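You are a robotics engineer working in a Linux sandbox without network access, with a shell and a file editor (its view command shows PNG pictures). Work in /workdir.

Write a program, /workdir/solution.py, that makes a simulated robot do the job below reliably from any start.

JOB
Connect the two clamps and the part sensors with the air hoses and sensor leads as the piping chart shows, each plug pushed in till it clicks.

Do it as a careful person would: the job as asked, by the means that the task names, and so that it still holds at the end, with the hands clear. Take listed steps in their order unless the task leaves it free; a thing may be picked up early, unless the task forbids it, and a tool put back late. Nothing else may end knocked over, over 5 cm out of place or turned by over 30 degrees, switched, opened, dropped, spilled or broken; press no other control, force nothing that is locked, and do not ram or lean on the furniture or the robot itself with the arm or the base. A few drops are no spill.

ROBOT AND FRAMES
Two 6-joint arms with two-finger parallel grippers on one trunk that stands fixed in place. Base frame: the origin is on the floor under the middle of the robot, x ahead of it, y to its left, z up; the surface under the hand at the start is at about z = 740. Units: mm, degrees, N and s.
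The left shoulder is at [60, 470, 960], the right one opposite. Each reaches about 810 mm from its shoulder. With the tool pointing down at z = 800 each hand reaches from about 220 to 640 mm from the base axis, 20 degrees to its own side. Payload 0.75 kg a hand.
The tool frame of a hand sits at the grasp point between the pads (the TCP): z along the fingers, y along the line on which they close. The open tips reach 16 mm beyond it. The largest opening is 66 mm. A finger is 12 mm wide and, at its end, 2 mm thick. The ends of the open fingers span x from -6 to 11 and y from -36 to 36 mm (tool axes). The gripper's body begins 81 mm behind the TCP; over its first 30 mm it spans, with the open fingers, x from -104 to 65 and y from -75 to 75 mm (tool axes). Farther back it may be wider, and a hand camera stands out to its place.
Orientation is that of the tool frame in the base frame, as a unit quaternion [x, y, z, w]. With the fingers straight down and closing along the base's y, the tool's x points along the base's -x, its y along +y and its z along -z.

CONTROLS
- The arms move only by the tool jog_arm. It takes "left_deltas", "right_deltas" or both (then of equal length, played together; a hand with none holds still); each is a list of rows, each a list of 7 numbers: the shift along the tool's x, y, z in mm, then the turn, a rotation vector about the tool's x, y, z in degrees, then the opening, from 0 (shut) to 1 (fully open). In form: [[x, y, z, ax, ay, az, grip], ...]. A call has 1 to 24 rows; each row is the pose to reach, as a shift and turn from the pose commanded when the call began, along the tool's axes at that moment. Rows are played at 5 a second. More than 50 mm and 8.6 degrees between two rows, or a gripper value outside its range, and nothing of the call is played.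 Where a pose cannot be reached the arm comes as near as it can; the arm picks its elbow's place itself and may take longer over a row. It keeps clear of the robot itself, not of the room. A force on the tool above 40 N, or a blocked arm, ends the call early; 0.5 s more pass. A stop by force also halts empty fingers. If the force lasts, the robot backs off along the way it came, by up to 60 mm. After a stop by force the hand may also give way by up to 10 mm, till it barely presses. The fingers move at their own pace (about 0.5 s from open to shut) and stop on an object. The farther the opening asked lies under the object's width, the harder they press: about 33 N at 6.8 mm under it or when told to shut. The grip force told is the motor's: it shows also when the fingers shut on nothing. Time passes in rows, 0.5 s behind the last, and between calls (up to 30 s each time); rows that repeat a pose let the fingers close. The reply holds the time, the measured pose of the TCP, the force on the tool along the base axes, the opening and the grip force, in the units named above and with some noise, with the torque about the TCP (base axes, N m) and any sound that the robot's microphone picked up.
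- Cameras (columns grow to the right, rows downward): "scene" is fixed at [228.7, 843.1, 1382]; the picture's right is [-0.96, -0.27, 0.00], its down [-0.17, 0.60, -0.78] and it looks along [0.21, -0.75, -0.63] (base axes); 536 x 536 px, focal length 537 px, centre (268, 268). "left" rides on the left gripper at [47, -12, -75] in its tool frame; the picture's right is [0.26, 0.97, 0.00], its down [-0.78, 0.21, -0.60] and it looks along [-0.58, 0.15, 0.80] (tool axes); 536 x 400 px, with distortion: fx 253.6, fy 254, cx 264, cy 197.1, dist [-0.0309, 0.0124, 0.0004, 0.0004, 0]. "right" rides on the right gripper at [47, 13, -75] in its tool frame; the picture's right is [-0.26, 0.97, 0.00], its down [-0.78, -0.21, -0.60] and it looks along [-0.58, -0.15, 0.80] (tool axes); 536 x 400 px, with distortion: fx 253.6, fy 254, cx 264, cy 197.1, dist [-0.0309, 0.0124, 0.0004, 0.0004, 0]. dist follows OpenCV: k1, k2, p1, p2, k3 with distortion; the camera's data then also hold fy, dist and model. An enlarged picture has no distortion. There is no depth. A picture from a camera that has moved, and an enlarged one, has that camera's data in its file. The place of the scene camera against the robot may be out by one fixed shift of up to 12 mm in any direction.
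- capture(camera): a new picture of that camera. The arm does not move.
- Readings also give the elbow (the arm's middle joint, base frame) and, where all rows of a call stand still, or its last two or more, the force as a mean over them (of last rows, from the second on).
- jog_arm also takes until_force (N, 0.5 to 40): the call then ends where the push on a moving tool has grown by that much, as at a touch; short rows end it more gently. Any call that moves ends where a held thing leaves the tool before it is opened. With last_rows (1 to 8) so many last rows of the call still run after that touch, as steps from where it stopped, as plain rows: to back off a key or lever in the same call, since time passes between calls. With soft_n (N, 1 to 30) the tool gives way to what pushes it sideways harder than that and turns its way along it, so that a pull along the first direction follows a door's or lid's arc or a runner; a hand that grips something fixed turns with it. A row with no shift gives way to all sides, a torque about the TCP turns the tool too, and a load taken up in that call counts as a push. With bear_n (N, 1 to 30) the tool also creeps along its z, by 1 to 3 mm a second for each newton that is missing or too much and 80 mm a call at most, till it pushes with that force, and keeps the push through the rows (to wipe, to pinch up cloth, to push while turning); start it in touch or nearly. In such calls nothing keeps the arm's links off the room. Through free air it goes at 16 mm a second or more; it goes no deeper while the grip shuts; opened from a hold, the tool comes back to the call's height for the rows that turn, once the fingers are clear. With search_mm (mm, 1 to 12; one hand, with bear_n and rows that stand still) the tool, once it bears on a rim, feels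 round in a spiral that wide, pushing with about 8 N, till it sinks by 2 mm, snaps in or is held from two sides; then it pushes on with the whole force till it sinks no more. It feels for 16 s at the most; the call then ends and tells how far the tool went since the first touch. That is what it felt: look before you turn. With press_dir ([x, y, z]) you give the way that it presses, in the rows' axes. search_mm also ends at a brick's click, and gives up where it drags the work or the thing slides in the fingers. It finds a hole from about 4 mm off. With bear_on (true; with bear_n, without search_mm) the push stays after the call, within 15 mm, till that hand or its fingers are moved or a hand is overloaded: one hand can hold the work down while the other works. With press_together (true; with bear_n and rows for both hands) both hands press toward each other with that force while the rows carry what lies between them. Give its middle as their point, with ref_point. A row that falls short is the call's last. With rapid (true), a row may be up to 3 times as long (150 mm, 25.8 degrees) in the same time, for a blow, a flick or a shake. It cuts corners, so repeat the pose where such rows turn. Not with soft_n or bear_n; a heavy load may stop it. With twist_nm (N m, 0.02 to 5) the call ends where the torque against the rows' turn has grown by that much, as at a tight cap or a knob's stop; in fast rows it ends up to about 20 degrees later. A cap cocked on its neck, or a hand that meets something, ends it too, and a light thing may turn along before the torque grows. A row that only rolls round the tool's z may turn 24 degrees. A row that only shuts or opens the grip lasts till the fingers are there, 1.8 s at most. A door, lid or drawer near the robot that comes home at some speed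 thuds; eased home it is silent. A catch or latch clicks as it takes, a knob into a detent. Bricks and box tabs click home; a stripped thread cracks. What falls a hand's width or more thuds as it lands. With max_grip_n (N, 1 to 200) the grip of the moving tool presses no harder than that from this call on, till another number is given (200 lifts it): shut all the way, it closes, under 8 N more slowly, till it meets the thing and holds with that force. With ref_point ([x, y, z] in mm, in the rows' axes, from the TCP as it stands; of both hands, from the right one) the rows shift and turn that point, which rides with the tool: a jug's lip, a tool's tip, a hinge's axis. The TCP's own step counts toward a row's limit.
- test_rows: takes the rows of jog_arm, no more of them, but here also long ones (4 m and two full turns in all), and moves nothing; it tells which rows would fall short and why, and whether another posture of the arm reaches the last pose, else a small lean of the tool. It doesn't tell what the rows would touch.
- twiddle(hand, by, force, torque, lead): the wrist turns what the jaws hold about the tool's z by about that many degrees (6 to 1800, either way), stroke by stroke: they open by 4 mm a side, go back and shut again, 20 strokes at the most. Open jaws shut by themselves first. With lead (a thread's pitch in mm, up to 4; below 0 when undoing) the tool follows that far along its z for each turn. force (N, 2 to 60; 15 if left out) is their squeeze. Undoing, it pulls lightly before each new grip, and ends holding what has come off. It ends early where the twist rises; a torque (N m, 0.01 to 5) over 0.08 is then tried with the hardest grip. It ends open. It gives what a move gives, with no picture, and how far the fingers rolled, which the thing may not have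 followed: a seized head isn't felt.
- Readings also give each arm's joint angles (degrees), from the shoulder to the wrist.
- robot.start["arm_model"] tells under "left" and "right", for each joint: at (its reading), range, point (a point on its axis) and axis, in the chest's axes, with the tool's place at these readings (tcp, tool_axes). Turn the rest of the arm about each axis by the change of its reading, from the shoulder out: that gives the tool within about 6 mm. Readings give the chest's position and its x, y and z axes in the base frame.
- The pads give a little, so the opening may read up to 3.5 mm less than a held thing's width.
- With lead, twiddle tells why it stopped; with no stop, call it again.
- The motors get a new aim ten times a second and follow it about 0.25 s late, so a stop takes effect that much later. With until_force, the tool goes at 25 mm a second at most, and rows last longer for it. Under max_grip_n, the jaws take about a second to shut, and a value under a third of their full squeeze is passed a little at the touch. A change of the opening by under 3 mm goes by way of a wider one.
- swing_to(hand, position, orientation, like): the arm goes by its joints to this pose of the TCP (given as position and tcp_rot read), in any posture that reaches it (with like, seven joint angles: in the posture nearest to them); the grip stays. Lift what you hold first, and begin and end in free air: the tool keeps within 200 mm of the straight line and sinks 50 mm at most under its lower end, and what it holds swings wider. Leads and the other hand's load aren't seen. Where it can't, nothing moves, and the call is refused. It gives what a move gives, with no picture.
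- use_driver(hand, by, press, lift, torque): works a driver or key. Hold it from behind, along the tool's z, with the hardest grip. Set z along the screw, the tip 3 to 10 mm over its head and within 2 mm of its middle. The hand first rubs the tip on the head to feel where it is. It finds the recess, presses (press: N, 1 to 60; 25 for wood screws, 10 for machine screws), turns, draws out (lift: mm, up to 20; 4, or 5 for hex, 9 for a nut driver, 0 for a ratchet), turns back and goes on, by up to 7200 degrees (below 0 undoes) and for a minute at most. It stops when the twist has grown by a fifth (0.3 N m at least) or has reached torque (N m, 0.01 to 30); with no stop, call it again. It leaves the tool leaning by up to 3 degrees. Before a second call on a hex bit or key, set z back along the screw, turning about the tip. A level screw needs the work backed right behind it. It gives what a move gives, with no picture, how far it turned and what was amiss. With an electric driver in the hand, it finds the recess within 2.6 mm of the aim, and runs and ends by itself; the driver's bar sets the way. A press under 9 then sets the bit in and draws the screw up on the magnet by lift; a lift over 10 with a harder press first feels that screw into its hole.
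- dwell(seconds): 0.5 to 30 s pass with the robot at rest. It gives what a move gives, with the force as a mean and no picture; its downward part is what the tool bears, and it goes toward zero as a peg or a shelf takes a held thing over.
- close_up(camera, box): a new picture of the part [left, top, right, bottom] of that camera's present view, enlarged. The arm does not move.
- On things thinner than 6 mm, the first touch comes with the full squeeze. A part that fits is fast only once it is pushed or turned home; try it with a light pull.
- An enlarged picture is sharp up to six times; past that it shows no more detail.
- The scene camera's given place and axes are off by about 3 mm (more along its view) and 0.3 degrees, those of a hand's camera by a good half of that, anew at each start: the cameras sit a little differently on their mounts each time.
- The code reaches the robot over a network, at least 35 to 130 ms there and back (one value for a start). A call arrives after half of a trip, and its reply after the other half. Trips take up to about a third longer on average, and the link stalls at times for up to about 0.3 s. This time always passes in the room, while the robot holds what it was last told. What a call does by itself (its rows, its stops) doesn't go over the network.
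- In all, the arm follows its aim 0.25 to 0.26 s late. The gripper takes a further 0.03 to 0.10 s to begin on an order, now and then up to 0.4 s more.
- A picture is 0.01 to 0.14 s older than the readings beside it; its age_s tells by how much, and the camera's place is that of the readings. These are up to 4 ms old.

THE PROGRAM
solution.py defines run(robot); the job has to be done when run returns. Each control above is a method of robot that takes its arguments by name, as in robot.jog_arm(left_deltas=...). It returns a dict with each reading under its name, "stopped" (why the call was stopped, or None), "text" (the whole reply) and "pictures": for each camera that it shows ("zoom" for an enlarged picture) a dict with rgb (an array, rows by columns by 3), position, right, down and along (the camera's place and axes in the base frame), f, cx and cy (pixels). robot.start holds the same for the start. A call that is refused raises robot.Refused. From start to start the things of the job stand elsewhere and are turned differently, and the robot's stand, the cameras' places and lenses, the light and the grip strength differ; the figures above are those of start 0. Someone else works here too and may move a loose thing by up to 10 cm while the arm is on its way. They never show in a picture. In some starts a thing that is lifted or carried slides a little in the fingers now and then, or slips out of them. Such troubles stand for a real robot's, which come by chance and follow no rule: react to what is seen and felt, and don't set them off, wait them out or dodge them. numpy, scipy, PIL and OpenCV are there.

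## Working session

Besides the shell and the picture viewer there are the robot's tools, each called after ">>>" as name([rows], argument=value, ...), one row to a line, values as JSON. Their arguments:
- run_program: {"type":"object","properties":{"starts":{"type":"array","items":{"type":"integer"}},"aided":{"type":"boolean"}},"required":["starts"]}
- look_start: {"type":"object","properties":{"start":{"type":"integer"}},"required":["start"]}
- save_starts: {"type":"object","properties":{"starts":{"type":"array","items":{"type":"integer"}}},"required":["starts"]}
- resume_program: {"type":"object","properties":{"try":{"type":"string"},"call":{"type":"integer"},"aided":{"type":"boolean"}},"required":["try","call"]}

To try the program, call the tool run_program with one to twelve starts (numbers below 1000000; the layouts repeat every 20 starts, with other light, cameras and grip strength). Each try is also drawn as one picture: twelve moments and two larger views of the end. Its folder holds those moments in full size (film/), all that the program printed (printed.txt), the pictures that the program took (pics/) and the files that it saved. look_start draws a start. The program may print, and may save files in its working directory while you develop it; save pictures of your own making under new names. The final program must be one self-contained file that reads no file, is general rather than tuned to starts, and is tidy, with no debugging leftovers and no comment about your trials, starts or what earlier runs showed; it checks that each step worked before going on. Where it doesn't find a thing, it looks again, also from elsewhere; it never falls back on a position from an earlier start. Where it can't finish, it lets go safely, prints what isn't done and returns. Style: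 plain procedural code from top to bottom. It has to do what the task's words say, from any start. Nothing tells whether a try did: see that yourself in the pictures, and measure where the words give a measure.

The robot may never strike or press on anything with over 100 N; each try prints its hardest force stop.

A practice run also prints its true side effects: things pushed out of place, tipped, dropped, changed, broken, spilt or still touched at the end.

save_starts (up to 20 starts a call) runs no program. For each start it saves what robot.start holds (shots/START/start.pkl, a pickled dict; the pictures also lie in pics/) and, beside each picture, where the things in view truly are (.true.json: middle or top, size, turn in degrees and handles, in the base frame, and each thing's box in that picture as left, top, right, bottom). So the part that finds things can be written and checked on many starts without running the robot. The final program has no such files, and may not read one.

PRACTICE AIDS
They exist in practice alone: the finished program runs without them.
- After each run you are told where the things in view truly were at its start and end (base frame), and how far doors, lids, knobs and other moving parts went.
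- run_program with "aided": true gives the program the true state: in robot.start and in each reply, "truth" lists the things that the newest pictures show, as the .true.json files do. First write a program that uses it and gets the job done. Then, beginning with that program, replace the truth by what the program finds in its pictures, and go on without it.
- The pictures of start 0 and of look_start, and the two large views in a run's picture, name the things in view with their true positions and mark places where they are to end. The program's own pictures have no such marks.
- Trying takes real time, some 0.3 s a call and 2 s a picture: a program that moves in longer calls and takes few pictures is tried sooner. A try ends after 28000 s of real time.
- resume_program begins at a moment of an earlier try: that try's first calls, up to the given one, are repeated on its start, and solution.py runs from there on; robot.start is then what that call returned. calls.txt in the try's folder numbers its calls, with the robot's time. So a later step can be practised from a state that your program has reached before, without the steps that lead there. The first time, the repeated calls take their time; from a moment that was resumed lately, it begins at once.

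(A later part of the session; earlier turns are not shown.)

View /workdir/tmp/a.png

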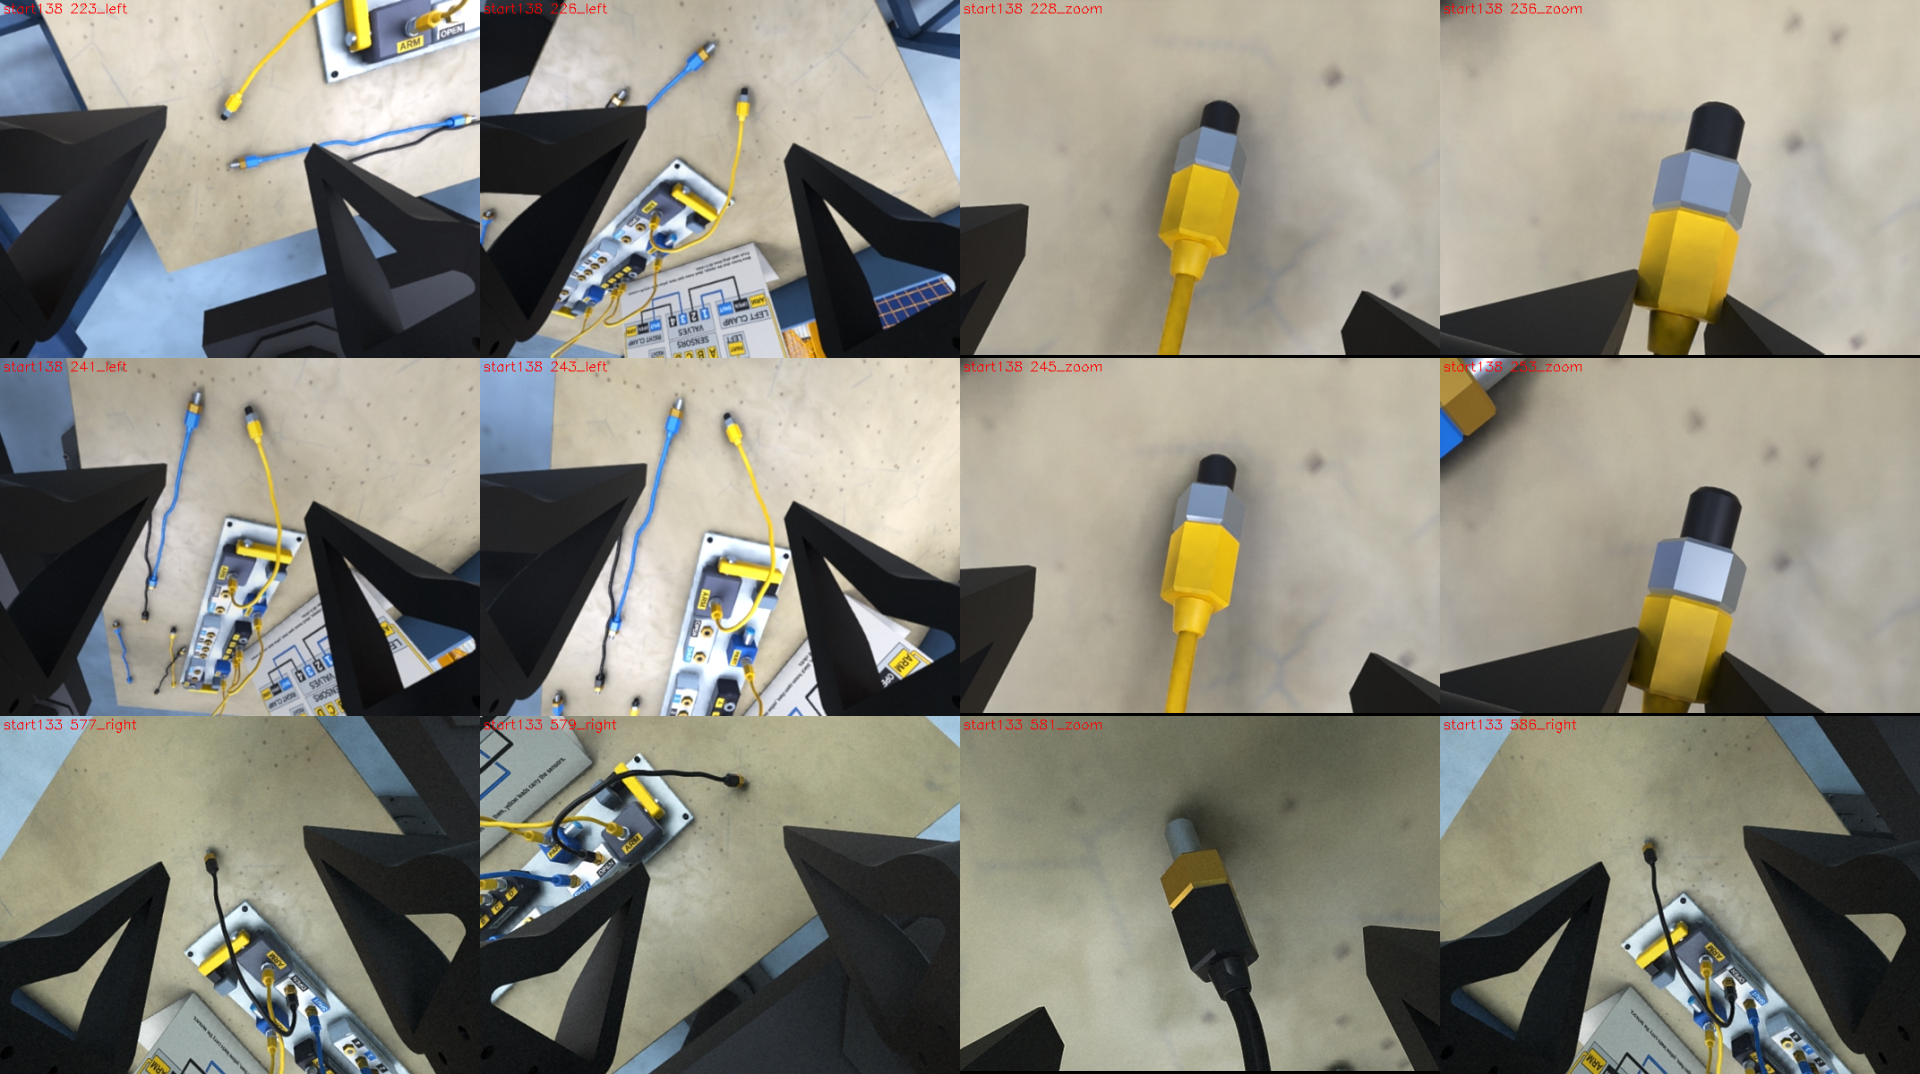

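```bash
cd /workdir; cmp solution.py runs/033_start139/solution.py && cmp solution.py runs/032_start120/solution.py && echo same; grep -n "open(\|pickle\|truth\|imwrite\|import\|print(\|TODO\|debug\|sleep" solution.py; grep -n -i "#.*\(start [0-9]\|trial\|earlier run\|tried\)" solution.py; sed -n 1,45p solution.py
```

```text
same
2:from types import SimpleNamespace
4:import cv2
5:import numpy as np
6:from scipy.spatial.distance import cdist
7:from scipy.spatial.transform import Rotation
211:    """Keeps the newest readings: q is the joints as read, true_q and tool are the best guess of the truth."""
1688:            print(trouble)
1740:            print(f"{line[2]} to {line[3]}: {trouble}")
1774:        print(trouble)
1776:    print("Not plugged in: " + ", ".join(missing) if missing else "All eight lines are connected.")
"""Pipes the clamp test plate: finds each line, takes its plugs one by one and clicks them into their sockets."""
from types import SimpleNamespace

import cv2
import numpy as np
from scipy.spatial.distance import cdist
from scipy.spatial.transform import Rotation

X, Y, Z = np.eye(3)
TABLE = 740.0
SIDES = {"left": 1, "right": -1}

# The piping chart: side of the plate, colour of the line, socket at the device, socket at the middle block.
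CHART = [
    ("left", "yellow", "left PART", "B"), ("right", "yellow", "right PART", "C"),
    ("left", "yellow", "left ARM", "A"), ("right", "yellow", "right ARM", "D"),
    ("left", "blue", "left SHUT", "1"), ("right", "blue", "right SHUT", "3"),
    ("left", "black", "left OPEN", "2"), ("right", "black", "right OPEN", "4"),
]

# The plate in its own frame: x away from the robot, y to the left, z up from the table.
SOCKET_TOP, LABEL_TOP = 52.0, 44.85
SOCKETS = {
    "1": (-40, 54), "2": (-40, 18), "3": (-40, -18), "4": (-40, -54),
    "A": (40, 54), "B": (40, 18), "C": (40, -18), "D": (40, -54),
    "left SHUT": (-40, 157), "left OPEN": (-40, 210), "left ARM": (-40, 265), "left PART": (40, 162),
    "right SHUT": (-40, -157), "right OPEN": (-40, -210), "right ARM": (-40, -265), "right PART": (40, -162),
}
SOCKET_COLOUR = {socket: line[1] for line in CHART for socket in line[2:]}
BLOCKS = [  # x from, x to, |y| from, |y| to, top
    (-75, 75, 0, 360, 7), (-68, -22, 0, 76, 46), (12, 58, 0, 76, 46), (-68, -22, 136, 231, 46),
    (-68, -10, 231, 305, 46), (-50, 55, 307, 325, 50), (22, 58, 262, 307, 46), (12, 58, 141, 208, 46),
    (120, 300, 0, 450, 220),
]
LANES = np.arange(-240, -134, 5)  # depths between the table's edge and the plate at which a line may be laid
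STAND = (-300, 191, -900, 900, 838)


class Trouble(Exception):
    """A step did not work."""


class NotFound(Trouble):
    """A search has shown nothing that can be taken."""
```

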